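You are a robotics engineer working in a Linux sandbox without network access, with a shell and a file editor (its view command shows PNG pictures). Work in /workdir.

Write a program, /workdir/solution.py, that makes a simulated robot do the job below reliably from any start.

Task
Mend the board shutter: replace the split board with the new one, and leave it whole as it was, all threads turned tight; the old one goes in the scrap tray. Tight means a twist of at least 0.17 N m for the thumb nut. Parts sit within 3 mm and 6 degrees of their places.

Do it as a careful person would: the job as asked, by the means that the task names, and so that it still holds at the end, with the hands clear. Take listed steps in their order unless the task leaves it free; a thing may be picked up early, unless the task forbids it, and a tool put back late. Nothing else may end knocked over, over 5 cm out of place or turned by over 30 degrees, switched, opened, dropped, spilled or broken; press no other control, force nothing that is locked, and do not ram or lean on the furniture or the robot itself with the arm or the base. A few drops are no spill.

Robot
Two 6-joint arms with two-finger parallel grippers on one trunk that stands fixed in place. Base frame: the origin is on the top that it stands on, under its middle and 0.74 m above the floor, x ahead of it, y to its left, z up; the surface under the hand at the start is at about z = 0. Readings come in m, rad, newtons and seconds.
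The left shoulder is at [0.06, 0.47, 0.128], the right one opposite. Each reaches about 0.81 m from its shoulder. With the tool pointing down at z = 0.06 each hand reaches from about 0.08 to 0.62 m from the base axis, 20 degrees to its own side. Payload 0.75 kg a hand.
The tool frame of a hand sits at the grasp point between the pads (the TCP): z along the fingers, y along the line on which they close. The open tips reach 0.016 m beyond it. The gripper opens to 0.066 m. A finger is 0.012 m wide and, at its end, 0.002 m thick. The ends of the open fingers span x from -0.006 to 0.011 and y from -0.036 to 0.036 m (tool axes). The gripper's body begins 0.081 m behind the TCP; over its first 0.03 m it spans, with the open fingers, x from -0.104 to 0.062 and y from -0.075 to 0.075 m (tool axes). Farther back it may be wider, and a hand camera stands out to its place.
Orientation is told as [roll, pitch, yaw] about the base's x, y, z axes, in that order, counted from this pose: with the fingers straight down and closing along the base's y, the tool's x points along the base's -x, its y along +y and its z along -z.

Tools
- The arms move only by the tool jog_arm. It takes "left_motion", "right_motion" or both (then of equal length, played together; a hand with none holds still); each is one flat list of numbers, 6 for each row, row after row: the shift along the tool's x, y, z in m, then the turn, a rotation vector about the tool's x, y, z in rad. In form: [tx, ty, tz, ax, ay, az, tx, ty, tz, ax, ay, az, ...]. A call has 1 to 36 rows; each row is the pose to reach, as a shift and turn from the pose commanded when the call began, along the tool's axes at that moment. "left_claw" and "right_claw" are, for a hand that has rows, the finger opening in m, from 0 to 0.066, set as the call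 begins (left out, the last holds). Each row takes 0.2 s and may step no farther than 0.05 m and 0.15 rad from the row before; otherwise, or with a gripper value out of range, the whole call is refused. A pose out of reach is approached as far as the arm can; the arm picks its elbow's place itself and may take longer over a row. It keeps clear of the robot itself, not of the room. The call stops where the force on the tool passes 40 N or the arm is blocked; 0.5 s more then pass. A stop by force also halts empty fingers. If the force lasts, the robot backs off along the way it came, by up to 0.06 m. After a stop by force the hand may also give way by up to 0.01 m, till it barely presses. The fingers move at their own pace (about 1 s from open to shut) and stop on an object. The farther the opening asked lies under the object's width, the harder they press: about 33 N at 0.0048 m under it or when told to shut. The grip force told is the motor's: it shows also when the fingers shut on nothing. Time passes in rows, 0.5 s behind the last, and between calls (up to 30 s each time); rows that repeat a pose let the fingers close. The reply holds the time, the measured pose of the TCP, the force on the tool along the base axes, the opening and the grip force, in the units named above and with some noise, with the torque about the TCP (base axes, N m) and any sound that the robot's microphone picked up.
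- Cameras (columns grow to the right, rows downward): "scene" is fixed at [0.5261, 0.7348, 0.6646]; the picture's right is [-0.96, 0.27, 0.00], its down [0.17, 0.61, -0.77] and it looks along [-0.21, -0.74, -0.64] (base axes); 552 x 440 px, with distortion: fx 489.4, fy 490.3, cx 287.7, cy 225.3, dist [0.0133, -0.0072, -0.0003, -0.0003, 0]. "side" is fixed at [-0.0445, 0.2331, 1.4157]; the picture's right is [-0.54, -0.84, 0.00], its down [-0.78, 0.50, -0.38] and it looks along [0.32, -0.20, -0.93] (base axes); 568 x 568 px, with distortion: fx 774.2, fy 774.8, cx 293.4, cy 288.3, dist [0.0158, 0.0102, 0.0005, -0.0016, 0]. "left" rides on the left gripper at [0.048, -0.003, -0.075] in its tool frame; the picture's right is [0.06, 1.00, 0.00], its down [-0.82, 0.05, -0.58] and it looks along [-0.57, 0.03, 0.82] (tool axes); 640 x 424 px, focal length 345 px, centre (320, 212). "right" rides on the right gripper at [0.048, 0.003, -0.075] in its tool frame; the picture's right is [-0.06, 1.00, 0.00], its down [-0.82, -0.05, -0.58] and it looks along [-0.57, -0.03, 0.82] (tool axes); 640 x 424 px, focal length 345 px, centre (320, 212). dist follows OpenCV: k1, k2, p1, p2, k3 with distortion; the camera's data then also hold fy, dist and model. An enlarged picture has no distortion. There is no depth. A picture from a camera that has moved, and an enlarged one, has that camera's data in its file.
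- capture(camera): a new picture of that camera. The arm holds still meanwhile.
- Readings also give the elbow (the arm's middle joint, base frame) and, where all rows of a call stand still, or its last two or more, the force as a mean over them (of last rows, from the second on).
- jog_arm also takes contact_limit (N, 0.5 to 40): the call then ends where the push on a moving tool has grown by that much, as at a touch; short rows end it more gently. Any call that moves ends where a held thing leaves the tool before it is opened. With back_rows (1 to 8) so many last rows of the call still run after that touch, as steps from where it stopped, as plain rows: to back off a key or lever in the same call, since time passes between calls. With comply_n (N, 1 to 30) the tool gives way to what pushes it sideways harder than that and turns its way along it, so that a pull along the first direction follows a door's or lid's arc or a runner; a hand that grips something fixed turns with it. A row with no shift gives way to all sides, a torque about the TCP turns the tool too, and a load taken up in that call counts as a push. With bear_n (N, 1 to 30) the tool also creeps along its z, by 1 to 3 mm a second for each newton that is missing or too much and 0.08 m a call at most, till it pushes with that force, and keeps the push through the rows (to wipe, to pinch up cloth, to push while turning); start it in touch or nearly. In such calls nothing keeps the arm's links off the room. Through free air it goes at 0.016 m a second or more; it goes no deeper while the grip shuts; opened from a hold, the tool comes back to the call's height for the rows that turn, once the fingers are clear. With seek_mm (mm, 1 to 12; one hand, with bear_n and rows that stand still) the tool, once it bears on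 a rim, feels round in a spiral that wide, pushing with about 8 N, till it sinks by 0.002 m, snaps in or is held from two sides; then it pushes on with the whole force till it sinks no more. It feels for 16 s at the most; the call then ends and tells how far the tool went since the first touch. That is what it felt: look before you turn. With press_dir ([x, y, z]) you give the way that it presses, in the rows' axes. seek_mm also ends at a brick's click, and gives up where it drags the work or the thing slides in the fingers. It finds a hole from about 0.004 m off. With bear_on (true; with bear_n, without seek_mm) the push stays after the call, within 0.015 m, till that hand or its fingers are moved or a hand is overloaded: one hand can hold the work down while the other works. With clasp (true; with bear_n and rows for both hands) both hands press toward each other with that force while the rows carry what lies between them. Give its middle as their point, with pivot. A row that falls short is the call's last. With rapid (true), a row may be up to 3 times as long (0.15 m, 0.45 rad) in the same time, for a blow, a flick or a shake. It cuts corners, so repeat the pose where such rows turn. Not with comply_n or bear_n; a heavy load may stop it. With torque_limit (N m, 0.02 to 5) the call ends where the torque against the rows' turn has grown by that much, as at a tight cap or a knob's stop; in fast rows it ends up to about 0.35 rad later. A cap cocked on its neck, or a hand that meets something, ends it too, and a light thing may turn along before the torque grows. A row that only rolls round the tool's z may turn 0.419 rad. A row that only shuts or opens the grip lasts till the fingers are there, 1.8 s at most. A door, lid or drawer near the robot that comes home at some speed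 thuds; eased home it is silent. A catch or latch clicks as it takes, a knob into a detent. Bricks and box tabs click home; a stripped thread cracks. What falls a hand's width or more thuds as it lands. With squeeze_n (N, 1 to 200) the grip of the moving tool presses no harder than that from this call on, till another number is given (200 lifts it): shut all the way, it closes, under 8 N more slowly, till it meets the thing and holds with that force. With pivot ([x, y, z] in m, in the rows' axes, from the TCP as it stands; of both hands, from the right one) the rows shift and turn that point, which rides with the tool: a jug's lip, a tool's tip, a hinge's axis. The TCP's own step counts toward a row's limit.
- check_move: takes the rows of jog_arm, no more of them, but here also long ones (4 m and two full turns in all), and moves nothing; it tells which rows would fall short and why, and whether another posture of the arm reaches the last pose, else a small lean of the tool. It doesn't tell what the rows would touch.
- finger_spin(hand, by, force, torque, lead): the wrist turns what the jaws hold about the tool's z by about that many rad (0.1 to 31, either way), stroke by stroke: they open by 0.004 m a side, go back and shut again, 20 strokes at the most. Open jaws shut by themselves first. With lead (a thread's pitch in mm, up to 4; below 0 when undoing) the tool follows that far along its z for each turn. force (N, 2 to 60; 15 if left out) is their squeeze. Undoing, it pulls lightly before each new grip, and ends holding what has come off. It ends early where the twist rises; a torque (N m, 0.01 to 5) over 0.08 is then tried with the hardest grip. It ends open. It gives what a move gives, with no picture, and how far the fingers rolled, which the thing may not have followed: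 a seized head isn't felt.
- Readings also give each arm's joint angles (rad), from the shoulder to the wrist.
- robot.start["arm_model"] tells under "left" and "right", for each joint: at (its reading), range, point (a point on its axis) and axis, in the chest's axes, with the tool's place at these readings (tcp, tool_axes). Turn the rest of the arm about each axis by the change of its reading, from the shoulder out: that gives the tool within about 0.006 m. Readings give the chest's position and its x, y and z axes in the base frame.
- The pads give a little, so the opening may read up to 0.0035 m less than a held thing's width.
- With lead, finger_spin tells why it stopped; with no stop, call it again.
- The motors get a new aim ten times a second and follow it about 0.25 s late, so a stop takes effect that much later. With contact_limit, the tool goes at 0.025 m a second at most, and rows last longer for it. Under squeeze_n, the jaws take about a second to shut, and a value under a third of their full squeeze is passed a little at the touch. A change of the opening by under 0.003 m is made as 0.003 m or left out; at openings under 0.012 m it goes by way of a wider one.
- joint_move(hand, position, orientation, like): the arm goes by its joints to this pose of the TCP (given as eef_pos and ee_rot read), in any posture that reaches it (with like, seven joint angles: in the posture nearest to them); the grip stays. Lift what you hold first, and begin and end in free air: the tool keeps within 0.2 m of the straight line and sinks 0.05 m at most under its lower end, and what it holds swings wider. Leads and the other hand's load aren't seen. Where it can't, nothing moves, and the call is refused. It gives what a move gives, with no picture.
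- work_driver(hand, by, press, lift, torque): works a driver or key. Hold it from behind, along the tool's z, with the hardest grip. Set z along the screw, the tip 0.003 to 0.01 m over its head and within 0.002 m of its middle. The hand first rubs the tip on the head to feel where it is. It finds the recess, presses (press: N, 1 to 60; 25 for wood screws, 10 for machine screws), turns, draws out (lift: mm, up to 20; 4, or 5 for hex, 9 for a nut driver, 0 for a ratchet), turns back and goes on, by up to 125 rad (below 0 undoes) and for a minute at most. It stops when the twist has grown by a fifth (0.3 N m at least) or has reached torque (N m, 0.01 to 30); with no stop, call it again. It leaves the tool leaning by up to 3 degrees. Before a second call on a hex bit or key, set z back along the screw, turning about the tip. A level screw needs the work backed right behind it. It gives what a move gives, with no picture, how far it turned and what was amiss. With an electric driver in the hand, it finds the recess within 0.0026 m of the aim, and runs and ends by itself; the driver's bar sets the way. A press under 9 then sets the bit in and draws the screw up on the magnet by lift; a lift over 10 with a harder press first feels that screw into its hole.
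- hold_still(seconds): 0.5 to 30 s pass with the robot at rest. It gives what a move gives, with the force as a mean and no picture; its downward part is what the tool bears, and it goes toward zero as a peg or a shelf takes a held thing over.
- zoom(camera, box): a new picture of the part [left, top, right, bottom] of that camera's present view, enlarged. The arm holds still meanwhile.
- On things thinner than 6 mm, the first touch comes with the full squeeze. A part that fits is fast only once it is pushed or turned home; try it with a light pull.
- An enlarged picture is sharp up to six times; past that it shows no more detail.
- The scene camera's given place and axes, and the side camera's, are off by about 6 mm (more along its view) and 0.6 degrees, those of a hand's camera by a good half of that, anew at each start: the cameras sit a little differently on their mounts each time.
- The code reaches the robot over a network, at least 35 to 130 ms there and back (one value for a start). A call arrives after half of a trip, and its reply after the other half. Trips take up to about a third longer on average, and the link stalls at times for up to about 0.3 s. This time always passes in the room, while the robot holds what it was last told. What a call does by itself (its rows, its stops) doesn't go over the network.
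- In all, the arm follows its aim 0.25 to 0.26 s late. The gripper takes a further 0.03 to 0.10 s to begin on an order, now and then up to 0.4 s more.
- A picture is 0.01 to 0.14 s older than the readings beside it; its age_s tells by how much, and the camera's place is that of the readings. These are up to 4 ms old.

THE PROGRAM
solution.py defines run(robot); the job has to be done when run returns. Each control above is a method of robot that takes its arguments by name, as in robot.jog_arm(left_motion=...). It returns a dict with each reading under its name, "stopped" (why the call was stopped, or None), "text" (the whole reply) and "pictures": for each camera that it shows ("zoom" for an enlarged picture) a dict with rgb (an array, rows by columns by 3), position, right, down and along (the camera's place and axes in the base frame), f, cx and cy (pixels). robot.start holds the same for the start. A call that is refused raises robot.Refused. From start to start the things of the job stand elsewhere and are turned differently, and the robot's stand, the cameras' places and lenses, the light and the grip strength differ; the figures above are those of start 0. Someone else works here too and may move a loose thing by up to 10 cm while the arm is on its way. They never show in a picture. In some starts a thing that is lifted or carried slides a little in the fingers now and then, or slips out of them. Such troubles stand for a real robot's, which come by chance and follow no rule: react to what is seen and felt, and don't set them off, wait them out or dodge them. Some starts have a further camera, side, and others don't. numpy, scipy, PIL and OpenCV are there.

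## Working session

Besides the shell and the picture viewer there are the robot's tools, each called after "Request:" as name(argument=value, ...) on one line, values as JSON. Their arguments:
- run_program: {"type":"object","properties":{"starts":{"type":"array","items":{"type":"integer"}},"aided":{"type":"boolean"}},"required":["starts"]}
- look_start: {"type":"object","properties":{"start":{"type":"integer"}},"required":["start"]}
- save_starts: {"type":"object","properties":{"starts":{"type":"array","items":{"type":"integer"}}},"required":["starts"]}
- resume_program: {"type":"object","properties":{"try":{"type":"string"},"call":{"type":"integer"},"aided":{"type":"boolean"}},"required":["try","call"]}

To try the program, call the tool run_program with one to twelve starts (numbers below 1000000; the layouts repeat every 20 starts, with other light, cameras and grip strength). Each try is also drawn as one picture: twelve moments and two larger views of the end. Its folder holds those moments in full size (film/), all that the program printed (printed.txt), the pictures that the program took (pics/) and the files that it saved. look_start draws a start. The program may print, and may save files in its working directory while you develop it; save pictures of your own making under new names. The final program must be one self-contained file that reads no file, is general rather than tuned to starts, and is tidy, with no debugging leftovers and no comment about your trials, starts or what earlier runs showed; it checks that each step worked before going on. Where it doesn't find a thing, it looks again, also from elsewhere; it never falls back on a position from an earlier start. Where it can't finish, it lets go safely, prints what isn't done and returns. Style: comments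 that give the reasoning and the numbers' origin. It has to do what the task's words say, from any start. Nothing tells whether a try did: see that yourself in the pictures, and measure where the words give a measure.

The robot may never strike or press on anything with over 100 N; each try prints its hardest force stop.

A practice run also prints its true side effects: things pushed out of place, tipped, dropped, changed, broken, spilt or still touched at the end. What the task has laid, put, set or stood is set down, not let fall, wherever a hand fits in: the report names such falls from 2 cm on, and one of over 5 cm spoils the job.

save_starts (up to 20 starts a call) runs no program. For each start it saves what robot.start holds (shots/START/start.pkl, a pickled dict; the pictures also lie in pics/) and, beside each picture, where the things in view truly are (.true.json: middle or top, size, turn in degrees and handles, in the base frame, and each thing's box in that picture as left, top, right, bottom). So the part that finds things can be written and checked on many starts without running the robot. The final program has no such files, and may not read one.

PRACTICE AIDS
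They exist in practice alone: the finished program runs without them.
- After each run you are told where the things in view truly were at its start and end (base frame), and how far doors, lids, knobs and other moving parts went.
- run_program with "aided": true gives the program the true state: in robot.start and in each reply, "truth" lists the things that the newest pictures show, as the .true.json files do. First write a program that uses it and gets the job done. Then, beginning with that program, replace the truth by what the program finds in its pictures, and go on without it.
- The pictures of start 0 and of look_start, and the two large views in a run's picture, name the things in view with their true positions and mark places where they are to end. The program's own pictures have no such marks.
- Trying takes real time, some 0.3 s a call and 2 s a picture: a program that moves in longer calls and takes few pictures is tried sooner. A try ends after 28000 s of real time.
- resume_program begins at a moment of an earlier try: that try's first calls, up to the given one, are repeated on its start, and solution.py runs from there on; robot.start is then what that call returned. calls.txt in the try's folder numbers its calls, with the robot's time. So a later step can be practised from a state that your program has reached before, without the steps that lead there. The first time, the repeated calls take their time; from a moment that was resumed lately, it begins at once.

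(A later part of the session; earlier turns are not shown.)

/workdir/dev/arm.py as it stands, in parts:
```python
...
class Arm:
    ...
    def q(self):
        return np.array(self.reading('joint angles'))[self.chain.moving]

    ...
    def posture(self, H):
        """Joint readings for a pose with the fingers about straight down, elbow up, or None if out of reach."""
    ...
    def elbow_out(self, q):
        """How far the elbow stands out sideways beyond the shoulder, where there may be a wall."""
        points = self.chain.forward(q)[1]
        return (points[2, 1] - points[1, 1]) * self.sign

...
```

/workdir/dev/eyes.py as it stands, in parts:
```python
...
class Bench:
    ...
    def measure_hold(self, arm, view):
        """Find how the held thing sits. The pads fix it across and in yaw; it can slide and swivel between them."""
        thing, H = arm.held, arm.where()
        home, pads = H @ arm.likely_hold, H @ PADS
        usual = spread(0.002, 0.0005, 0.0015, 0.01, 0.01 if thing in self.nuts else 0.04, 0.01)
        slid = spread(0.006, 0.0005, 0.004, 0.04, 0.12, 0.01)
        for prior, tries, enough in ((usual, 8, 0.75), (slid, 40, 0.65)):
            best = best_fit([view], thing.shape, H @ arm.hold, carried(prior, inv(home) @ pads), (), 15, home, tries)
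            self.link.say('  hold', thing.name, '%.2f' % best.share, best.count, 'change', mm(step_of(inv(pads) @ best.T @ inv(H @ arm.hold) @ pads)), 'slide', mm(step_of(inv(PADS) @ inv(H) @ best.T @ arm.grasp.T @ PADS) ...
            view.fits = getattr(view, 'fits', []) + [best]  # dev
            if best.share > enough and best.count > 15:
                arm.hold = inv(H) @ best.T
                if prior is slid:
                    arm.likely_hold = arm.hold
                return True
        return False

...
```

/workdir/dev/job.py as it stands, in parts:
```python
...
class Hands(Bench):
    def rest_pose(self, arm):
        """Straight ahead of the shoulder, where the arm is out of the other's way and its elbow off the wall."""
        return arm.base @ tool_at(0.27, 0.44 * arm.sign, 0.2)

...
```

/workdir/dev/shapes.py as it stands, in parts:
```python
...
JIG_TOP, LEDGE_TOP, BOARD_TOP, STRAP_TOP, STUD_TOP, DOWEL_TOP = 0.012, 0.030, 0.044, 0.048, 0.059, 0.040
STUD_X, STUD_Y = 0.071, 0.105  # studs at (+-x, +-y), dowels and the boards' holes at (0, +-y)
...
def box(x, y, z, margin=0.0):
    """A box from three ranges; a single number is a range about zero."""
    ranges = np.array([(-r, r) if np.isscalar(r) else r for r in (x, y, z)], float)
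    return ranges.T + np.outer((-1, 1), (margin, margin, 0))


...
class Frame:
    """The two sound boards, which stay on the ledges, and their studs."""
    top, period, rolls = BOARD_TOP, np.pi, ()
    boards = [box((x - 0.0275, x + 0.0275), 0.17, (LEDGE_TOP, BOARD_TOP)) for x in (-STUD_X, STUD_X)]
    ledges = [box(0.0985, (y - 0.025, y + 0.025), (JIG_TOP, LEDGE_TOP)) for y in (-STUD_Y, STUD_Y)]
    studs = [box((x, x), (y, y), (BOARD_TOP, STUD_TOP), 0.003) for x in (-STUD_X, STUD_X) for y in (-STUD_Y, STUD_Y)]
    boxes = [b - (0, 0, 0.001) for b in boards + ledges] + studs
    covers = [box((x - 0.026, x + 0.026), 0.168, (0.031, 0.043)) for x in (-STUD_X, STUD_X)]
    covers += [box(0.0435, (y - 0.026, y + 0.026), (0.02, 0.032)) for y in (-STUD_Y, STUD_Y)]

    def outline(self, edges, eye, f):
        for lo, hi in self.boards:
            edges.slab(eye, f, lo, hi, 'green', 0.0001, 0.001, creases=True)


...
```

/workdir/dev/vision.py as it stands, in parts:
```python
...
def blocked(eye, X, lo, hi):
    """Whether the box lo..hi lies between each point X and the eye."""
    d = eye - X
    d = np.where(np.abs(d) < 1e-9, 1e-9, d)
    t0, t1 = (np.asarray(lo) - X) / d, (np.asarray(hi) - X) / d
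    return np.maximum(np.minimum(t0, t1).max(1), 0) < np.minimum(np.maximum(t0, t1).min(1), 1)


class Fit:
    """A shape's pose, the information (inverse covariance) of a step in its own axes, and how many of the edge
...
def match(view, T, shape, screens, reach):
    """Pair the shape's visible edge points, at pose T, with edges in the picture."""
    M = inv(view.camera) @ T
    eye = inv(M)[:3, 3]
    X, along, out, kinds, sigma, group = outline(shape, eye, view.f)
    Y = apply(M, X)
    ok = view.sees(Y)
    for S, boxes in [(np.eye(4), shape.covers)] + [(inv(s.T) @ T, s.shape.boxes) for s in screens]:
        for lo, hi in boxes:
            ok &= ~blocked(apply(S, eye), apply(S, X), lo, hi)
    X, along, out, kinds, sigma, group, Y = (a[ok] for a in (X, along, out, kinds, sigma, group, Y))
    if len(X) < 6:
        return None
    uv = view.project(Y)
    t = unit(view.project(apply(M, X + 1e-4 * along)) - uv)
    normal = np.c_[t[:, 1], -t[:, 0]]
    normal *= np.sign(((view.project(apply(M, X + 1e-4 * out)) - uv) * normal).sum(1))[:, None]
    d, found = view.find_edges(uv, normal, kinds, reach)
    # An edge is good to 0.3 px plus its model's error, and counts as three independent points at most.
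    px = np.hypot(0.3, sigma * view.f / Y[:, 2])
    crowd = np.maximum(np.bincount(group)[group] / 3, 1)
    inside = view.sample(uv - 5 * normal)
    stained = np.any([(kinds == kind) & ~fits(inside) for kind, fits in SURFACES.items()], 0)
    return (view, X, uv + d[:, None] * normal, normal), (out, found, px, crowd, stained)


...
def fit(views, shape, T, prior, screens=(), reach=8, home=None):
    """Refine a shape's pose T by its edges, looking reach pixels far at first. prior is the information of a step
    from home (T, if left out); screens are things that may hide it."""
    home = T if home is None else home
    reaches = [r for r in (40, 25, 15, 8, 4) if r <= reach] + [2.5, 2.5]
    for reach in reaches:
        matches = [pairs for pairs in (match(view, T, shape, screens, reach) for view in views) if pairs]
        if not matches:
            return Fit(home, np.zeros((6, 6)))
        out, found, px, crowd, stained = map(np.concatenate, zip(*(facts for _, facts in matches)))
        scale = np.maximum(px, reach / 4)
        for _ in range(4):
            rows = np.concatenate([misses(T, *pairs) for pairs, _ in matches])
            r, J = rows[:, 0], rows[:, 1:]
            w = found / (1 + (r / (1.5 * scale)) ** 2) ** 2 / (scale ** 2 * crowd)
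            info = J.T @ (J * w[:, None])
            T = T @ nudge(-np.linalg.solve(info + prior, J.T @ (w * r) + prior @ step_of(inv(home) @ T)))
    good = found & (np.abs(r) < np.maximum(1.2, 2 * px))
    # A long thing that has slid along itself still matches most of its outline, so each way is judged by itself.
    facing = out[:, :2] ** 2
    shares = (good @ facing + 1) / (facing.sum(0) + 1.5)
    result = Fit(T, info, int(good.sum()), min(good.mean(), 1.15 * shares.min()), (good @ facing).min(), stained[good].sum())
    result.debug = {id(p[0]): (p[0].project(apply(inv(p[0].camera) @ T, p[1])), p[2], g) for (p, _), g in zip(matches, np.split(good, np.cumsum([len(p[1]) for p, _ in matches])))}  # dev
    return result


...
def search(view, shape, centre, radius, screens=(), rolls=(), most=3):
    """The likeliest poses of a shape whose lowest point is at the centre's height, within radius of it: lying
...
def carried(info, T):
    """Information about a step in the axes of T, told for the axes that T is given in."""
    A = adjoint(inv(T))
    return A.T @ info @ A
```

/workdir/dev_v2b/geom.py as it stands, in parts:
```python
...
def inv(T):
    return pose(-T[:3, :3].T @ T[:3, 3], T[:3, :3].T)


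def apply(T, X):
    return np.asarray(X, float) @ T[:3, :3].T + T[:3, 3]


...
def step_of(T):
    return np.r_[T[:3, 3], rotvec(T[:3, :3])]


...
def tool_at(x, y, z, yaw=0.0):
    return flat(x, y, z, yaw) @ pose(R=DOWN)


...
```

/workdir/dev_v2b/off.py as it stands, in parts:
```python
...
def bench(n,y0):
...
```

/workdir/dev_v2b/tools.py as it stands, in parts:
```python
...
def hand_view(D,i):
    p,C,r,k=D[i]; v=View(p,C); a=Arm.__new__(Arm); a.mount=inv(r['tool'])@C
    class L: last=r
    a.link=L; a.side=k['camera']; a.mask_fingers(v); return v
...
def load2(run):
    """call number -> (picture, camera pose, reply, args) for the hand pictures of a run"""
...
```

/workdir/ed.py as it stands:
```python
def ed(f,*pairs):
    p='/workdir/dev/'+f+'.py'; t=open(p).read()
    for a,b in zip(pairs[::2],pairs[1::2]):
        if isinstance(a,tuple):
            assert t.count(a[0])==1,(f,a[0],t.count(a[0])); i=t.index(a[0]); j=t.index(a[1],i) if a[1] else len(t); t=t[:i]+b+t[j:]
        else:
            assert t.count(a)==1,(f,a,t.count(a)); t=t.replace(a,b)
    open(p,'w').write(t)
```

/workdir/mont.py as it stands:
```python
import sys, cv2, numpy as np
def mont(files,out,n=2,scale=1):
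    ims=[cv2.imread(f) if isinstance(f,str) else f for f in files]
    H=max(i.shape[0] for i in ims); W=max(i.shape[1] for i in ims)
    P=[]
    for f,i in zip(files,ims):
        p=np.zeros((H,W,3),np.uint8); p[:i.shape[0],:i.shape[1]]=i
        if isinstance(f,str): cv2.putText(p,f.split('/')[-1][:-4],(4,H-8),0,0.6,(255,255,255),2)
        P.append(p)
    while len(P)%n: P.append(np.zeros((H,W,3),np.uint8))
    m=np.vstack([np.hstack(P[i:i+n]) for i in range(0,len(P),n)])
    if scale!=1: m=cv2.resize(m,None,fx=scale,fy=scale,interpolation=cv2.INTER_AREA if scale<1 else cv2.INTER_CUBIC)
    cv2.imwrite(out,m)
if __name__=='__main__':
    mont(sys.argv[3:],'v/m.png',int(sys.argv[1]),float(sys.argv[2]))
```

```bash
cd /workdir; cat dev/tools.py | head -60; grep -n "" runs/024_start31/out.txt | awk -F: '{print $0}' | grep -E "^[0-9]+:(29[5-9]|30[0-9]|31[0-9]|32[0-9]) " | cut -c1-200
```

```text
import pickle
from dev.vision import *
from mont import mont
def draw(view,fits,scale=1.5,gain=1.0):
    im=cv2.resize((np.clip((view.img/255)**0.7*gain,0,1)*255).astype(np.uint8)[:,:,::-1],None,fx=scale,fy=scale,interpolation=cv2.INTER_CUBIC)
    for F in fits:
        if not hasattr(F,'debug'): continue
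        if id(view) not in F.debug: continue
        for u,ok in zip(F.debug[id(view)][0],F.debug[id(view)][2]):
            cv2.circle(im,tuple(int(x) for x in ((u+.5)*scale-.5)*16),20,(255,255,0) if ok else (0,0,255),-1,cv2.LINE_AA,4)
    return im
def read_pose(r,h): return pose(r[h+'_eef_pos'],Rotation.from_euler('xyz',r[h+'_ee_rot']).as_matrix()@DOWN)
def cam_pose(p):
    u,_,vt=np.linalg.svd(np.c_[p['right'],p['down'],p['along']]); return pose(p['position'],u@vt)
def load(run):
    log=pickle.load(open(f'runs/{run}/log.pkl','rb')); out={}
    for i,(n,k,r) in enumerate(log):
        if i and r['pictures'] and 'cam' in r: out[i]=(list(r['pictures'].values())[0],r['cam'],r,k)
    return out
def ortho_img(pic,C,z,x0,x1,y0,y1,res,grid=.01,gain=1.):
    v=View(pic,C); X,Y=np.meshgrid(np.arange(x0,x1,res),np.arange(y1,y0,-res))
    uv=v.project(apply(inv(C),np.stack([X,Y,0*X+z],-1)))
    im=cv2.remap(v.img,uv.astype(np.float32),None,cv2.INTER_CUBIC); im=(np.clip(np.maximum(im/255,0)**.7*gain,0,1)*255).astype(np.uint8)[:,:,::-1].copy()
    o=im.copy()
    for x in np.arange(np.ceil(x0/grid),x1/grid):
        u=int(round((x*grid-x0)/res)); cv2.line(o,(u,0),(u,9999),(255,255,0),1)
        if x%2==0: cv2.putText(im,'%d'%round(x*grid*1e3),(u-10,12),0,.4,(255,255,255))
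    for y in np.arange(np.ceil(y0/grid),y1/grid):
        u=int(round((y1-y*grid)/res)); cv2.line(o,(0,u),(9999,u),(255,255,0),1)
        if y%2==0: cv2.putText(im,'%d'%round(y*grid*1e3),(0,u+4),0,.4,(255,255,255))
    return cv2.addWeighted(im,.8,o,.2,0)

from dev.arm import *
def hand_view(D,i):
    p,C,r,k=D[i]; v=View(p,C); a=Arm.__new__(Arm); a.mount=inv(r['tool'])@C
    class L: last=r
    a.link=L; a.side=k['camera']; a.mask_fingers(v); return v
np.set_printoptions(suppress=True,linewidth=200)
def mm(v,d=1): return np.round(np.asarray(v)*1e3,d)
def sig(F,prior): return mm(np.sqrt(np.diag(np.linalg.inv(F.info+prior))),2)
import glob
def load2(run):
    """call number -> (picture, camera pose, reply, args) for the hand pictures of a run"""
    log=pickle.load(open(f'runs/{run}/log.pkl','rb')); out={}
    files=sorted(f for f in glob.glob(f'runs/{run}/pics/*.png') if not f.split('/')[-1].startswith('000'))
    k=0
    for i,(n,a,r) in enumerate(log):
        for c,p in r['pictures'].items():
            f=files[k]; k+=1
            assert c in f,(c,f)
            if 'cam' in r: out[i+1]=(Lazy(p,f),r['cam'],r,a)
    return out,log
class Lazy(dict):
    def __init__(s,p,f): dict.__init__(s,p); s.f=f
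    def __missing__(s,k): return cv2.imread(s.f)[:,:,::-1]
241:295 t667 seated right strap [-0.5 -1.1  6.4  1.8 -2.   1.4] [-1.2 -2.3 10.4]
242:298 t672   fix right 0.95 81 px 7.5 surprise [-0.2  0.2 -0.2] [-0.5  0.4  0.3] at [ -36.2 -107.    93.6]
243:298 t672   confirm right strap 0.97 91 change [ 0.1  1.   0.2 -4.1  5.3  2.6] at [  -0.4 -105.1   44.2   -4.1    5.3    2.6]
244:298 t672 ===== 10 fit the left strap cpu 36
245:298 t672   chose left cost 0.30 grip 0 [-32.5   0.   12. ] lean 0 0 room 5.5
246:301 t679   fix left 0.00 0 px 22.9 surprise [0. 0. 0.] [-0. -0. -0.] at [-30.6 327.9  72.5]
247:301 t679   confirm left strap 0.99 93 change [-1.1  0.3 -0.2 -0.1  3.2  0. ] at [ -0.1 325.3  21.2   3.    4.7  -3. ]
248:305 t685 at left strap [-0.5 -0.8 -0.7  4.9 -1.5 -1.3] [-0.1  0.4  0.1]
249:307 t689 lifted left strap by 35.6 [-31.8 325.7  68.8] 0.0294 32.9 [-0.1 -0.6 -3.2]
250:308 t689   hold left strap 0.93 83 change [-0.3 -0.  -1.   0.7 -2.8  0.6] slide [ 0.4 -0.  -0.3  0.7 -2.8  0.6] gap 0.0294
251:308 t689   fix left 0.00 0 px 24.3 surprise [0. 0. 0.] [-0. -0. -0.] at [-31.8 325.7  68.8]
252:309 t696 carried left strap 12 of 21 [-30.1 199.3  71.7] 0.0294 [-1.   1.8 -2. ]
253:310 t696   hold left strap 0.93 81 change [ 0.1  0.   0.1 -1.8 -1.4 -0.3] slide [ 0.5 -0.  -0.2 -1.1 -4.3  0.4] gap 0.0294
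254:310 t696   fix left 0.62 34 px 19.3 surprise [ 2.4  1.7 -0.5] [  0.6  -0.2 -26.1] at [-30.1 199.3  71.7]
255:311 t703 carried left strap 11 of 11 [-31.3 106.2  83.8] 0.0294 [-0.7  3.6 -3.1]
256:312 t703   hold left strap 0.93 82 change [-0.7  0.2  0.1 -0.5  2.3  2.5] slide [-0.2  0.2 -0.1 -1.6 -1.9  2.9] gap 0.0294
257:312 t703   fix left 0.14 16 px 4.9 surprise [-0.   0.1  0.2] [-0.9  1.4 -0.2] at [-31.3 106.2  83.8]
258:312 t703   fix left 0.90 43 px 19.0 surprise [ 0.9 -1.9  0.1] [-7.4  0.4 17.8] at [-31.3 106.2  83.8]
259:314 t706 hover [-0.2 -0.4 -0.5] [ 2.4 -1.9  3. ]
260:315 t707 PRESSED left strap 0 [ 0.3 -0.6 -2.9  8.3 -1.2  0.3] [-0.7  3.8  5.3]
261:316 t708   sunk [ 1.4 -0.8 -5.3  8.2 -1.2  2.3] [0.7 1.3 5.3]
262:317 t710 seated left strap [ 1.5 -1.   8.4 -7.3 -3.6  3.1] [-1.7  4.6 14. ]
263:320 t714   fix left 0.85 70 px 7.7 surprise [-0.1 -0.1  0. ] [ 1.5 -0.9  7.3] at [-32.  104.4  88.7]
264:320 t714   confirm left strap 0.67 63 change [ 0.9 -0.2  4.6 -0.4 -4.7 14.1] at [  2.3 104.   48.6  -0.4  -4.7  14.1]
265:320 t714   chose left cost 0.75 grip 0 [-32.5   0.   12. ] lean 0 0 room 0.4
266:322 t716   fix left 0.85 67 px 2.6 surprise [ 0.3 -0.3  0.4] [-0.5 -1.2  0.9] at [-30.4 102.9  99.5]
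267:322 t716   confirm left strap 0.75 68 change [-0.1  0.   1.7  1.9  8.6  7.1] at [  2.2 104.1  50.3   1.4   3.9  21.2]
268:326 t722 at left strap [ 0.5  0.5  0.6  0.2 -1.2  0.6] [ 0.5  0.9 -0.2]
269:328 t726 lifted left strap by 22.3 [-30.1 104.8  78.7] 0.0294 32.6 [ 1.1 -1.3 -2.9]
270:329 t726   hold left strap 0.81 77 change [-0.1 -0.  -2.4 -3.4 62.3 -0.5] slide [-0.3 -0.  -3.  -3.4 62.3 -0.5] gap 0.0294
271:329 t726   fix left 0.88 42 px 5.5 surprise [-0.2  0.1  0.1] [0.6 1.1 2.4] at [-30.1 104.8  78.7]
```

```bash
cd /workdir; grep -h " fix " runs/024_*/out.txt | python3 -c "
import sys,re,numpy as np
R=[]
for l in sys.stdin:
    m=re.search(r'fix (\w+) (\d\.\d\d) (\d+) px (\S+) surprise \[(.*?)\] \[(.*?)\] at \[(.*?)\]',l)
    R.append([float(m[2]),int(m[3]),float(m[4])]+[float(x) for k in (5,6,7) for x in m[k].split()])
R=np.array(R); print(len(R))
for lo,hi in((0.6,0.65),(0.65,0.7),(0.7,0.75),(0.75,0.8),(0.8,0.9),(0.9,1.1)):
    s=R[(R[:,0]>lo)&(R[:,0]<=hi)&(R[:,1]>30)&(R[:,2]<15)]
    print(lo,hi,len(s),'count med',np.median(s[:,1]) if len(s) else 0,'max surprise',np.abs(s[:,3:9]).max(0) if len(s) else 0)
s=R[(R[:,0]>0.6)&(R[:,0]<=0.75)&(R[:,1]>30)&(R[:,2]<15)]
np.set_printoptions(suppress=True,linewidth=200); print(s[:40])
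"
```

```text
951
0.6 0.65 2 count med 35.5 max surprise [0.5 0.6 0.4 0.5 0.3 1.1]
0.65 0.7 2 count med 31.0 max surprise [1.5 0.7 0.4 1.7 1.1 1.2]
0.7 0.75 6 count med 98.0 max surprise [0.7 1.2 1.2 2.1 1.5 2.6]
0.75 0.8 9 count med 41.0 max surprise [1.  1.2 1.5 2.1 2.  1.3]
0.8 0.9 72 count med 72.5 max surprise [1.6 2.2 1.3 4.  5.3 7.3]
0.9 1.1 457 count med 104.0 max surprise [1.5 2.3 2.4 6.1 6.1 6.6]
[[   0.73  103.      5.3    -0.4    -0.1     0.1     0.3    -0.     -0.5    -0.1     5.9    66.5 ]
 [   0.71   92.     12.2    -0.7    -1.2     0.2     0.7     0.4    -0.3    24.9  -190.1   223.8 ]
 [   0.73  125.      5.2     0.5     0.8    -1.2     2.1     1.5     2.6    21.9  -109.8   220.  ]
 [   0.73  101.      5.4    -0.5     0.5     0.5    -2.     -0.5    -1.2     0.2     1.6    69.6 ]
 [   0.62   34.      8.3    -0.5     0.6     0.2     0.5    -0.3     0.6   -22.   -199.2    70.  ]
 [   0.66   31.      8.1    -0.5    -0.2     0.4     1.7    -1.1    -1.2   -19.3  -198.2    70.4 ]
 [   0.66   31.      8.4    -1.5     0.7     0.1     0.2    -0.3     0.5   -20.2  -200.     69.6 ]
 [   0.72   80.      5.4     0.4    -0.3    -0.4     1.1     1.1     1.7   -69.1    61.     74.7 ]
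 [   0.71   95.      5.3    -0.      0.3    -0.6    -0.1     0.     -2.6     1.2     1.9    68.5 ]
 [   0.65   37.      8.3     0.4     0.5     0.4     0.1    -0.1    -1.1   -23.2  -197.3    70.4 ]]
```

```bash
cd /workdir; python3 - <<'E'
import sys,re,glob,numpy as np
np.set_printoptions(suppress=True,linewidth=200)
for f in sorted(glob.glob('runs/02[0-4]_*/out.txt')):
    prev=None; first={}
    for l in open(f):
        m=re.search(r'^(\d+) t\d+ +fix (\w+) (\d\.\d\d) (\d+) px (\S+) surprise \[(.*?)\] \[(.*?)\] at \[(.*?)\]',l)
        if not m: continue
        if prev==m[1] and int(m[4])>20: print(f[5:-8],'2nd',l.strip()[:150])
        elif float(m[5])>15 and int(m[4])>30 and float(m[3])<0.8: print(f[5:-8],'wide',l.strip()[:150])
        prev=m[1]
E
```

```text
020_start25 wide 304 t687   fix left 0.67 46 px 18.8 surprise [ 0.7 -1.5  0.4] [-0.5 -0.2  1.6] at [-28.8 199.4  71.7]
024_start102 2nd 141 t349   fix left 1.00 94 px 19.1 surprise [0.3 2.7 1.4] [ 3.6  7.7 -1.6] at [ 68.9 106.8 110.7]
024_start102 wide 341 t756   fix left 0.75 42 px 20.9 surprise [ 0.2 -0.3  0.7] [3.  0.8 0.5] at [-31.  198.4  71.3]
024_start141 wide 311 t690   fix left 0.72 44 px 18.9 surprise [ 0.1 -0.4 -0.8] [-1.9 -0.6 -2.7] at [-28.3 201.   71.3]
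024_start26 wide 292 t682   fix left 0.67 45 px 19.0 surprise [ 0.1 -1.3 -0.8] [-3.  -0.4  0.3] at [-28.5 201.3  69.8]
024_start27 wide 325 t719   fix left 0.65 44 px 19.6 surprise [-0.4 -2.5  0.5] [ 2.   0.9 -0.1] at [-28.6 201.4  70.7]
024_start28 wide 311 t708   fix left 0.67 48 px 19.4 surprise [ 0.5 -0.1  0.1] [ 1.2  0.3 -2.9] at [-31.3 199.5  71.9]
024_start29 wide 332 t706   fix left 0.62 39 px 19.7 surprise [ 1.4 -0.4  0.1] [-2.2 -1.1 -0.9] at [-30.1 199.8  70.7]
024_start30 wide 318 t722   fix left 0.66 40 px 18.9 surprise [ 0.1 -0.5  0.1] [ 1.3  0.8 -2.1] at [-30.5 201.1  71.2]
024_start31 wide 10 t18   fix left 0.77 34 px 20.4 surprise [ 4.5 -1.7 -2.4] [ 3.5  3.7 -0.6] at [-29.4 300.5 218.4]
024_start31 wide 310 t696   fix left 0.62 34 px 19.3 surprise [ 2.4  1.7 -0.5] [  0.6  -0.2 -26.1] at [-30.1 199.3  71.7]
024_start31 2nd 312 t703   fix left 0.90 43 px 19.0 surprise [ 0.9 -1.9  0.1] [-7.4  0.4 17.8] at [-31.3 106.2  83.8]
024_start33 wide 10 t18   fix left 0.77 31 px 18.3 surprise [ 4.1 -1.1  0.7] [-1.2  1.7  0.7] at [-30.4 301.4 218.1]
024_start34 wide 305 t685   fix left 0.50 38 px 19.2 surprise [-0.6 -0.6  0.3] [-0.7 -0.6 -0. ] at [-26.8 200.8  71.1]
024_start34 2nd 305 t685   fix left 0.56 37 px 26.6 surprise [-0.6 -0.5  0.2] [-2.4 -1.2  0.2] at [-26.8 200.8  71.1]
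```

```bash
cd /workdir; grep -E "hold new|ODD|LOST|=====.*new" runs/024_start130/out.txt | cut -c1-190 | head -70
```

```text
244 t569 ===== 8 fit the new board cpu 33
255 t590   hold new board 0.56 50 change [ 0.3 -0.   1.4 -0.1 56.2 -1. ] slide [ 1.1 -0.   1.3 -0.1 56.2 -1. ] gap 0.0543
255 t590   hold new board 1.00 90 change [-0.5  0.   6.6 -1.4  8.9 -0.1] slide [ 0.4  0.   6.5 -1.4  8.9 -0.1] gap 0.0543
255 t590 ODD hold
257 t592   hold new board 0.97 87 change [-0.1 -0.   0.1  0.2 -0.1  0. ] slide [ 0.3  0.   6.6 -1.2  8.8 -0.1] gap 0.0543
273 t613   hold new board 1.00 77 change [ 0.1 -0.1 -0.2  0.2  3.2  0.8] slide [ 0.8 -0.1 -0.6  0.2  3.2  0.8] gap 0.0543
275 t620   hold new board 0.94 72 change [ 0.   0.   0.1  0.1 -1.   1.2] slide [ 0.8 -0.  -0.5  0.3  2.2  1.9] gap 0.0543
277 t629   hold new board 0.56 43 change [-0.   0.  -0.1 -0.1  1.5 -0.2] slide [ 0.8 -0.  -0.6  0.2  3.7  1.8] gap 0.0543
277 t629   hold new board 0.56 43 change [-0.   0.  -0.1  2.1  1.8 -0.1] slide [ 0.8 -0.  -0.6  2.4  4.1  1.9] gap 0.0543
277 t629 ODD hold
279 t637   hold new board 0.94 72 change [ 0.   0.   0.  -0.  -0.4  0.2] slide [ 0.8 -0.  -0.4  0.3  1.8  2.2] gap 0.0543
281 t644   hold new board 1.00 77 change [-0.1 -0.  -0.1  0.1  1.5 -0.9] slide [ 0.7 -0.1 -0.5  0.4  3.3  1.3] gap 0.0543
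283 t648   hold new board 1.00 79 change [-0.1  0.  -0.  -0.1  0.6 -0.1] slide [ 0.6 -0.1 -0.5  0.3  3.9  1.2] gap 0.0543
299 t668   hold new board 1.00 78 change [ 0.2 -0.  -0.   0.   6.4  0.3] slide [ 1.4 -0.  -0.1  0.   6.4  0.3] gap 0.0543
301 t675   hold new board 0.95 74 change [-0.   0.   0.1 -0.  -0.6  0.7] slide [ 1.4 -0.  -0.1  0.   5.8  0.9] gap 0.0543
303 t684   hold new board 0.58 45 change [-0.1 -0.   0.   0.   0.   0.2] slide [ 1.3 -0.  -0.   0.1  5.8  1.1] gap 0.0543
303 t684   hold new board 0.59 46 change [-0.  -0.   0.   0.4 -0.2  0.2] slide [ 1.4 -0.  -0.   0.5  5.6  1.2] gap 0.0543
303 t684 ODD hold
305 t692   hold new board 0.95 74 change [-0.1 -0.  -0.   0.   0.7 -0.1] slide [ 1.3 -0.  -0.1  0.   6.5  0.9] gap 0.0543
307 t698   hold new board 0.99 77 change [ 0.  -0.  -0.   0.   0.1 -0.3] slide [ 1.3 -0.  -0.1  0.1  6.7  0.6] gap 0.0543
309 t702   hold new board 0.99 77 change [-0.   0.   0.  -0.  -0.1 -0.3] slide [ 1.3 -0.  -0.1  0.   6.5  0.3] gap 0.0543
328 t726   hold new board 1.00 77 change [ 0.2 -0.  -0.2  0.1  3.1 -1. ] slide [ 0.7 -0.  -1.1  0.1  3.1 -1. ] gap 0.0543
330 t731 LOST new board the fingers are 13 mm apart
347 t771   hold new board 1.00 74 change [  0.5  -0.1  -1.5   0.5 -27.2   9.8] slide [  0.7  -0.1  -1.3   0.5 -27.2   9.8] gap 0.0543
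349 t778   hold new board 0.99 73 change [ 0.   0.   0.   0.  -1.7 -0.2] slide [  0.7  -0.1  -1.2   0.5 -28.9   9.6] gap 0.0543
351 t783   hold new board 0.59 44 change [-0.2  0.   0.1 -0.1  0.4  0.1] slide [  0.5  -0.1  -1.2   0.5 -28.5   9.7] gap 0.0543
351 t783   hold new board 0.59 44 change [ 0.1  0.  -0.1  2.6  0.8  0.8] slide [  0.8  -0.   -1.3   3.2 -28.1  10.4] gap 0.0543
351 t783 ODD hold
353 t791   hold new board 0.95 70 change [-0.  -0.  -0.  -0.   0.9  0. ] slide [  0.7  -0.1  -1.3   0.5 -28.    9.6] gap 0.0543
355 t798   hold new board 0.96 71 change [ 0.  -0.  -0.   0.1 -0.2 -0.4] slide [  0.7  -0.1  -1.3   0.6 -28.2   9.3] gap 0.0543
357 t802   hold new board 0.97 72 change [ 0.   0.  -0.  -0.  -0.2 -0.1] slide [  0.7  -0.1  -1.3   0.6 -28.4   9.2] gap 0.0543
375 t825   hold new board 0.99 78 change [ 0.7 -0.  -0.2  0.   7.4 -1.2] slide [ 0.2 -0.  -1.3  0.   7.4 -1.2] gap 0.0543
377 t832   hold new board 0.94 74 change [ 0.   0.   0.   0.  -0.6  0.6] slide [ 0.3 -0.  -1.2  0.1  6.9 -0.6] gap 0.0543
379 t841   hold new board 0.56 44 change [-0.1  0.   0.1 -0.1 -0.1 -0.1] slide [ 0.2 -0.  -1.2 -0.   6.8 -0.7] gap 0.0543
379 t841   hold new board 0.55 43 change [ 0.2  0.   0.   0.3 -0.7 -0.1] slide [ 0.5 -0.  -1.2  0.3  6.2 -0.7] gap 0.0543
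379 t841 ODD hold
381 t849   hold new board 0.92 73 change [-0.1 -0.  -0.   0.   0.5 -0.1] slide [ 0.2 -0.  -1.3  0.1  7.4 -0.7] gap 0.0543
383 t856   hold new board 0.99 78 change [ 0.1 -0.  -0.   0.   0.1 -0.2] slide [ 0.3 -0.  -1.3  0.1  7.5 -0.9] gap 0.0543
385 t860   hold new board 1.00 79 change [-0.1  0.   0.  -0.1  0.1 -0.1] slide [ 0.2 -0.  -1.3  0.   7.6 -1. ] gap 0.0543
400 t879   hold new board 1.00 80 change [ 0.4 -0.1  0.   0.3  1.8 -0.2] slide [-0.2 -0.1 -0.   0.3  1.8 -0.2] gap 0.0543
402 t886   hold new board 0.94 75 change [-0.  -0.   0.1  0.  -0.8  0.8] slide [-0.2 -0.1  0.1  0.4  1.1  0.5] gap 0.0543
404 t895   hold new board 0.65 52 change [-0.1  0.  -0.1 -0.2  0.9 -0.1] slide [-0.3 -0.   0.   0.2  1.9  0.5] gap 0.0543
404 t895   hold new board 0.65 51 change [ 0.   0.  -0.1  1.5  0.6 -0.1] slide [-0.1 -0.   0.   1.9  1.7  0.5] gap 0.0543
404 t895 ODD hold
406 t903   hold new board 0.94 75 change [-0.1 -0.  -0.1  0.1  1.3 -0.3] slide [-0.3 -0.1 -0.   0.5  2.4  0.3] gap 0.0543
408 t910   hold new board 1.00 80 change [ 0.  -0.  -0.  -0.1  0.2 -0.2] slide [-0.3 -0.1 -0.   0.4  2.5  0.1] gap 0.0543
410 t914   hold new board 1.00 80 change [ 0.   0.   0.  -0.  -0.3 -0. ] slide [-0.2 -0.1  0.   0.3  2.2  0. ] gap 0.0543
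427 t935   hold new board 1.00 77 change [ 0.4 -0.   0.3  0.   9.7  3.3] slide [ 0.8 -0.  -1.4  0.   9.7  3.3] gap 0.0543
429 t943   hold new board 0.90 70 change [-0.  -0.   0.1  0.1 -0.3  0.8] slide [ 0.8 -0.  -1.3  0.1  9.3  4.1] gap 0.0543
431 t951   hold new board 0.82 63 change [ 0.2 -0.  -0.1 -0.  -0.6 -0.6] slide [ 1.  -0.  -1.4  0.1  8.7  3.4] gap 0.0543
```

```bash
cd /workdir; cp -r dev dev_v3; cat > /tmp/a.py <<'E'
from ed import ed
ed('vision',
'''    X, along, out, kinds, sigma, group, Y = (a[ok] for a in (X, along, out, kinds, sigma, group, Y))
    if len(X) < 6:
        return None
''','''    X, along, out, kinds, sigma, group, Y = (a[ok] for a in (X, along, out, kinds, sigma, group, Y))
    if len(X) < 6:
        return None
    # Paint seen against the same paint may make no edge at all.
    faint = np.zeros(len(X), bool)
    for screen in screens:
        S = inv(screen.T) @ T
        for lo, hi in getattr(screen.shape, 'painted', ()):
            faint |= (kinds == 'paint') & blocked(apply(S, eye), apply(S, 3 * X - 2 * eye), lo, hi)
''',
'(out, found, px, crowd, stained)\n','(out, found, px, crowd, stained, faint)\n',
'        out, found, px, crowd, stained = map','        out, found, px, crowd, stained, faint = map',
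('''    facing = out[:, :2] ** 2
''','''    result.debug'''),
'''    due = good | ~faint
    facing = out[:, :2] ** 2
    share = min(good.sum() / max(due.sum(), 1), 1.15 * ((good @ facing + 1) / (due @ facing + 1.5)).min())
    result = Fit(T, info, int(good.sum()), share, (good @ facing).min(), stained[good].sum())
''')
ed('shapes',
"    boards = [box((x - 0.0275, x + 0.0275), 0.17, (LEDGE_TOP, BOARD_TOP)) for x in (-STUD_X, STUD_X)]",
"    painted = [box((x - 0.0275, x + 0.0275), 0.17, (LEDGE_TOP, BOARD_TOP)) for x in (-STUD_X, STUD_X)]",
"for b in boards + ledges]","for b in painted + ledges]",
"for lo, hi in self.boards:","for lo, hi in self.painted:")
ed('eyes',
"carried(prior, inv(home) @ pads), (), 15, home, tries)","carried(prior, inv(home) @ pads), [self.frame], 15, home, tries)")
E
python3 - < /tmp/a.py; grep -n "\.boards" dev/*.py
cat > /tmp/b.py <<'E'
from dev.off import *
import dev.arm; dev.arm.mm=mm
def test(run,y0,calls,name):
    D,log=load2(run); job=bench(0,y0)
    for prev,i in calls:
        v=hand_view(D,i); r=D[i][2]; H=r['tool']
        thing=job.new
        # camera as it was before the fix: good enough
        hold=inv(D[prev][2]['tool'])@D[prev][2]['things'][name] if prev else None
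        arm=job.arms[0 if D[i][3]['camera']=='left' else 1]
        class A: pass
        a=A(); a.held=thing; a.where=lambda:H; a.gap=0.054; a.grasp=min(thing.shape.grips,key=lambda g:np.abs(step_of(inv(H)@r['things'][name]@g.T)*(1,1,1,.05,.05,.05)).sum())
        a.hold=a.likely_hold=hold if prev else inv(a.grasp.T)
        print(run,i); job.measure_hold(a,v)
test('024_start130',-0.055,[(0,255),(275,277),(301,303),(349,351),(377,379),(402,404),(429,431)],'new board')
E
python3 - < /tmp/b.py
```

```text
024_start130 255
  hold new board 1.00 90 change [ 0.2  0.1  2.4 -0.4 10.2  0. ] slide [ 0.2  0.1  2.4 -0.4 10.2  0. ] gap 0.054
024_start130 277
  hold new board 1.00 43 change [ 0.   0.  -0.1  0.1  1.7  0. ] slide [ 0.8 -0.  -0.6  0.4  3.9  1.9] gap 0.054
024_start130 303
  hold new board 1.00 45 change [-0.  -0.   0.   0.  -0.1  0.2] slide [ 1.4 -0.  -0.   0.1  5.7  1.2] gap 0.054
024_start130 351
  hold new board 0.98 42 change [ 0.1  0.1 -0.2 -0.   2.2  1.6] slide [  0.8   0.   -1.4   0.6 -26.7  11.2] gap 0.054
024_start130 379
  hold new board 1.00 43 change [ 0.2  0.   0.  -0.  -0.6 -0.1] slide [ 0.4 -0.  -1.2  0.   6.3 -0.7] gap 0.054
024_start130 404
  hold new board 1.00 51 change [ 0.1  0.  -0.1  0.   0.5 -0.1] slide [-0.1 -0.   0.   0.4  1.6  0.5] gap 0.054
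024_start130 431
  hold new board 1.00 63 change [ 0.3 -0.  -0.1  0.1 -0.8 -0.5] slide [ 1.1 -0.  -1.4  0.3  8.6  3.6] gap 0.054
```

```bash
cd /workdir; cat > /tmp/b.py <<'E'
from dev.off import *
job=bench(0,-0.055)
a=job.arms[1]
print(a.chain.range.round(2), a.chain.point.round(3))
for y in (0,-0.11,-0.2,-0.28,-0.36,-0.44):
    row=[]
    for x in (-0.4,-0.35,-0.3,-0.25,-0.2,-0.15,-0.1,-0.05,0,0.05,0.1,0.15):
        H=tool_at(x,y,0.22); q=a.posture(H)
        row.append('    -     ' if q is None else '%4.1f %4.1f %3d'%(q[0],q[2],a.elbow_out(q)*1e3))
    print(y,' | '.join(row))
print(a.posture(job.rest_pose(a)))
E
python3 - < /tmp/b.py; grep -E "scan|FOUND|!|Trouble" runs/024_start33/out.txt | cut -c1-160 | tail -22
```

```text
[[-3.05  3.05]
 [-1.82  1.22]
 [ 0.03  3.11]
 [-3.05  3.05]
 [-1.83  2.2 ]
 [-3.05  3.05]] [[ 0.06  -0.47   0.08 ]
 [ 0.06  -0.47   0.128]
 [ 0.106 -0.417  0.425]
 [ 0.231 -0.272  0.484]
 [ 0.293 -0.199  0.514]
 [ 0.292 -0.201  0.409]]
0  1.9  1.2 -136 |  1.8  1.3 -125 |  1.7  1.3 -118 |  1.6  1.4 -115 |  1.5  1.3 -116 |  1.4  1.3 -122 |  1.2  1.2 -131 |  1.1  1.1 -143 |  1.0  1.0 -158 |  1.0  0.7 -177 |     -      |     -     
-0.11  2.1  1.7 -39 |  1.9  1.7 -23 |  1.8  1.8 -11 |  1.6  1.8  -5 |  1.4  1.8  -7 |  1.3  1.8 -17 |  1.1  1.7 -32 |  1.0  1.6 -50 |  0.9  1.5 -69 |  0.8  1.3 -87 |  0.7  1.1 -105 |  0.7  0.8 -124
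-0.2  2.2  1.9  25 |  2.0  2.0  51 |  1.8  2.0  73 |  1.6  2.1  84 |  1.4  2.0  79 |  1.2  2.0  61 |  1.0  1.9  36 |  0.8  1.9   9 |  0.7  1.7 -14 |  0.6  1.6 -36 |  0.6  1.4 -54 |  0.5  1.2 -70
-0.28  2.4  2.1  58 |  2.3  2.1  97 |  2.0  2.2 137 |  1.6  2.2 162 |  1.3  2.2 151 |  1.0  2.2 114 |  0.8  2.1  73 |  0.6  2.0  38 |  0.5  1.9  12 |  0.4  1.7  -8 |  0.4  1.6 -24 |  0.3  1.4 -36
-0.36  2.8  2.2  42 |  2.7  2.2  77 |  2.4  2.3 142 |  1.8  2.3 226 |  0.9  2.3 179 |  0.6  2.3  99 |  0.4  2.2  54 |  0.3  2.1  28 |  0.2  2.0  12 |  0.2  1.8   0 |  0.2  1.7  -7 |  0.1  1.5 -13
-0.44 -3.0  2.2 -21 | -2.9  2.3 -40 | -2.8  2.3 -85 | -2.0  2.3 -231 | -0.6  2.3 -125 | -0.3  2.3 -53 | -0.2  2.2 -27 | -0.1  2.1 -14 | -0.1  2.0  -6 | -0.1  1.8   0 | -0.1  1.7   3 | -0.1  1.5   5
[ 0.14220381 -0.48541025  2.12694632  0.00017701  1.50079542  0.14172863]
22 t59 FOUND strap rests [  1.8 326.2  11.7  -0.4  -8.6  -1.6]
179 t443   scan strap rests [('1.00', 113, 5, 1.0, 325.0, 13.0, 0), ('0.51', 90, 6, 121.0, 326.0, 14.0, 3), ('0.15', 80, 0, 18.0, 344.0, 10.0, 0)]
179 t443 FOUND strap rests [  0.8 325.1  13.4   6.1   0.3   0.6]
191 t467    ! jog_arm stopped in row 3 (left hand): the held thing left the tool; the commanded pose is now the measured one
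200 t478   scan left strap [('0.94', 315, 35, -1.0, 226.0, 16.0, 22), ('0.94', 315, 35, -1.0, 226.0, 16.0, 22), ('0.94', 315, 35, -1.0, 226.0, 16.0, 22)]
200 t478 FOUND left strap [ -1.  226.5  16.3 381.2  -5.4 -15.1]
202 t497   scan strap rests [('1.00', 103, 3, 0.0, 325.0, 14.0, 1), ('0.58', 88, 4, 124.0, 328.0, 7.0, 3), ('0.46', 81, 4, 18.0, 329.0, 7.0, 1)]
204 t500   scan strap rests [('1.00', 168, 3, 1.0, 325.0, 13.0, 0), ('1.00', 88, 4, -118.0, 329.0, 6.0, 0), ('1.00', 88, 4, -118.0, 329.0, 6.0, 0)]
206 t503   scan strap rests [('0.61', 43, 2, 317.0, 152.0, 11.0, 0), ('0.31', 42, 1, 179.0, 313.0, 10.0, 0), ('0.21', 32, 0, 167.0, 332.0, 9.0, 0)]
208 t508   scan strap rests [('0.50', 56, 1, -0.0, 259.0, 17.0, 1), ('0.49', 48, 4, 8.0, 137.0, 27.0, 1), ('0.18', 17, 3, -4.0, 137.0, 11.0, 1)]
210 t512   scan strap rests [('0.55', 48, 2, 51.0, -2.0, 21.0, 1), ('0.36', 61, 2, 321.0, 162.0, 12.0, 0), ('0.34', 60, 4, 200.0, 132.0, 8.0, 0)]
212 t517   scan strap rests [('0.42', 84, 1, -116.0, 328.0, 10.0, 0), ('0.36', 60, 2, -117.0, 259.0, 11.0, 0), ('0.14', 42, 0, -195.0, 215.0, 11.0, 0)]
214 t521   scan strap rests [('0.36', 66, 2, -196.0, 129.0, 11.0, 0), ('0.15', 68, 0, -197.0, 59.0, 13.0, 0), ('0.15', 64, 0, -195.0, 80.0, 9.0, 0)]
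217 t530   scan strap rests [('0.33', 36, 0, -48.0, -194.0, 10.0, 0), ('0.32', 25, 2, -54.0, -229.0, 14.0, 0), ('0.29', 30, 2, -44.0, -270.0, 12.0, 1)]
219 t534   scan strap rests [('0.48', 78, 3, 300.0, -152.0, 15.0, 3), ('0.46', 77, 2, 296.0, -140.0, 20.0, 1), ('0.40', 71, 4, 305.0, -130.0, 11.0, 1)]
221 t539   scan strap rests [('0.43', 67, 2, -195.0, -24.0, 15.0, 0), ('0.31', 73, 1, -197.0, -53.0, 17.0, 1), ('0.18', 31, 2, -207.0, -135.0, 9.0, 0)]
222 t543    ! jog_arm stopped in row 9 (right hand): the arm was blocked (upper arm on something outside); the commanded pose is now the measured one
223 t543   scan strap rests [('0.28', 50, 4, -88.0, -261.0, 20.0, 1), ('0.25', 44, 3, 5.0, -273.0, 37.0, 0), ('0.21', 42, 0, -191.0, -236.0, 11.0, 0)]
225 t548   scan strap rests [('0.39', 69, 4, 330.0, -237.0, 4.0, 2), ('0.31', 55, 2, 175.0, -301.0, 11.0, 1), ('0.31', 33, 1, 170.0, -188.0, 5.0, 1)]
227 t552   scan strap rests [('0.65', 55, 2, -184.0, -367.0, -4.0, 1), ('0.27', 43, 1, -109.0, -399.0, 15.0, 0), ('0.28', 30, 2, -188.0, -413.0, 6.0, 1)]
    raise Trouble('the %s is nowhere to be seen' % thing.name)
<run_path>.Trouble: the strap rests is nowhere to be seen
```

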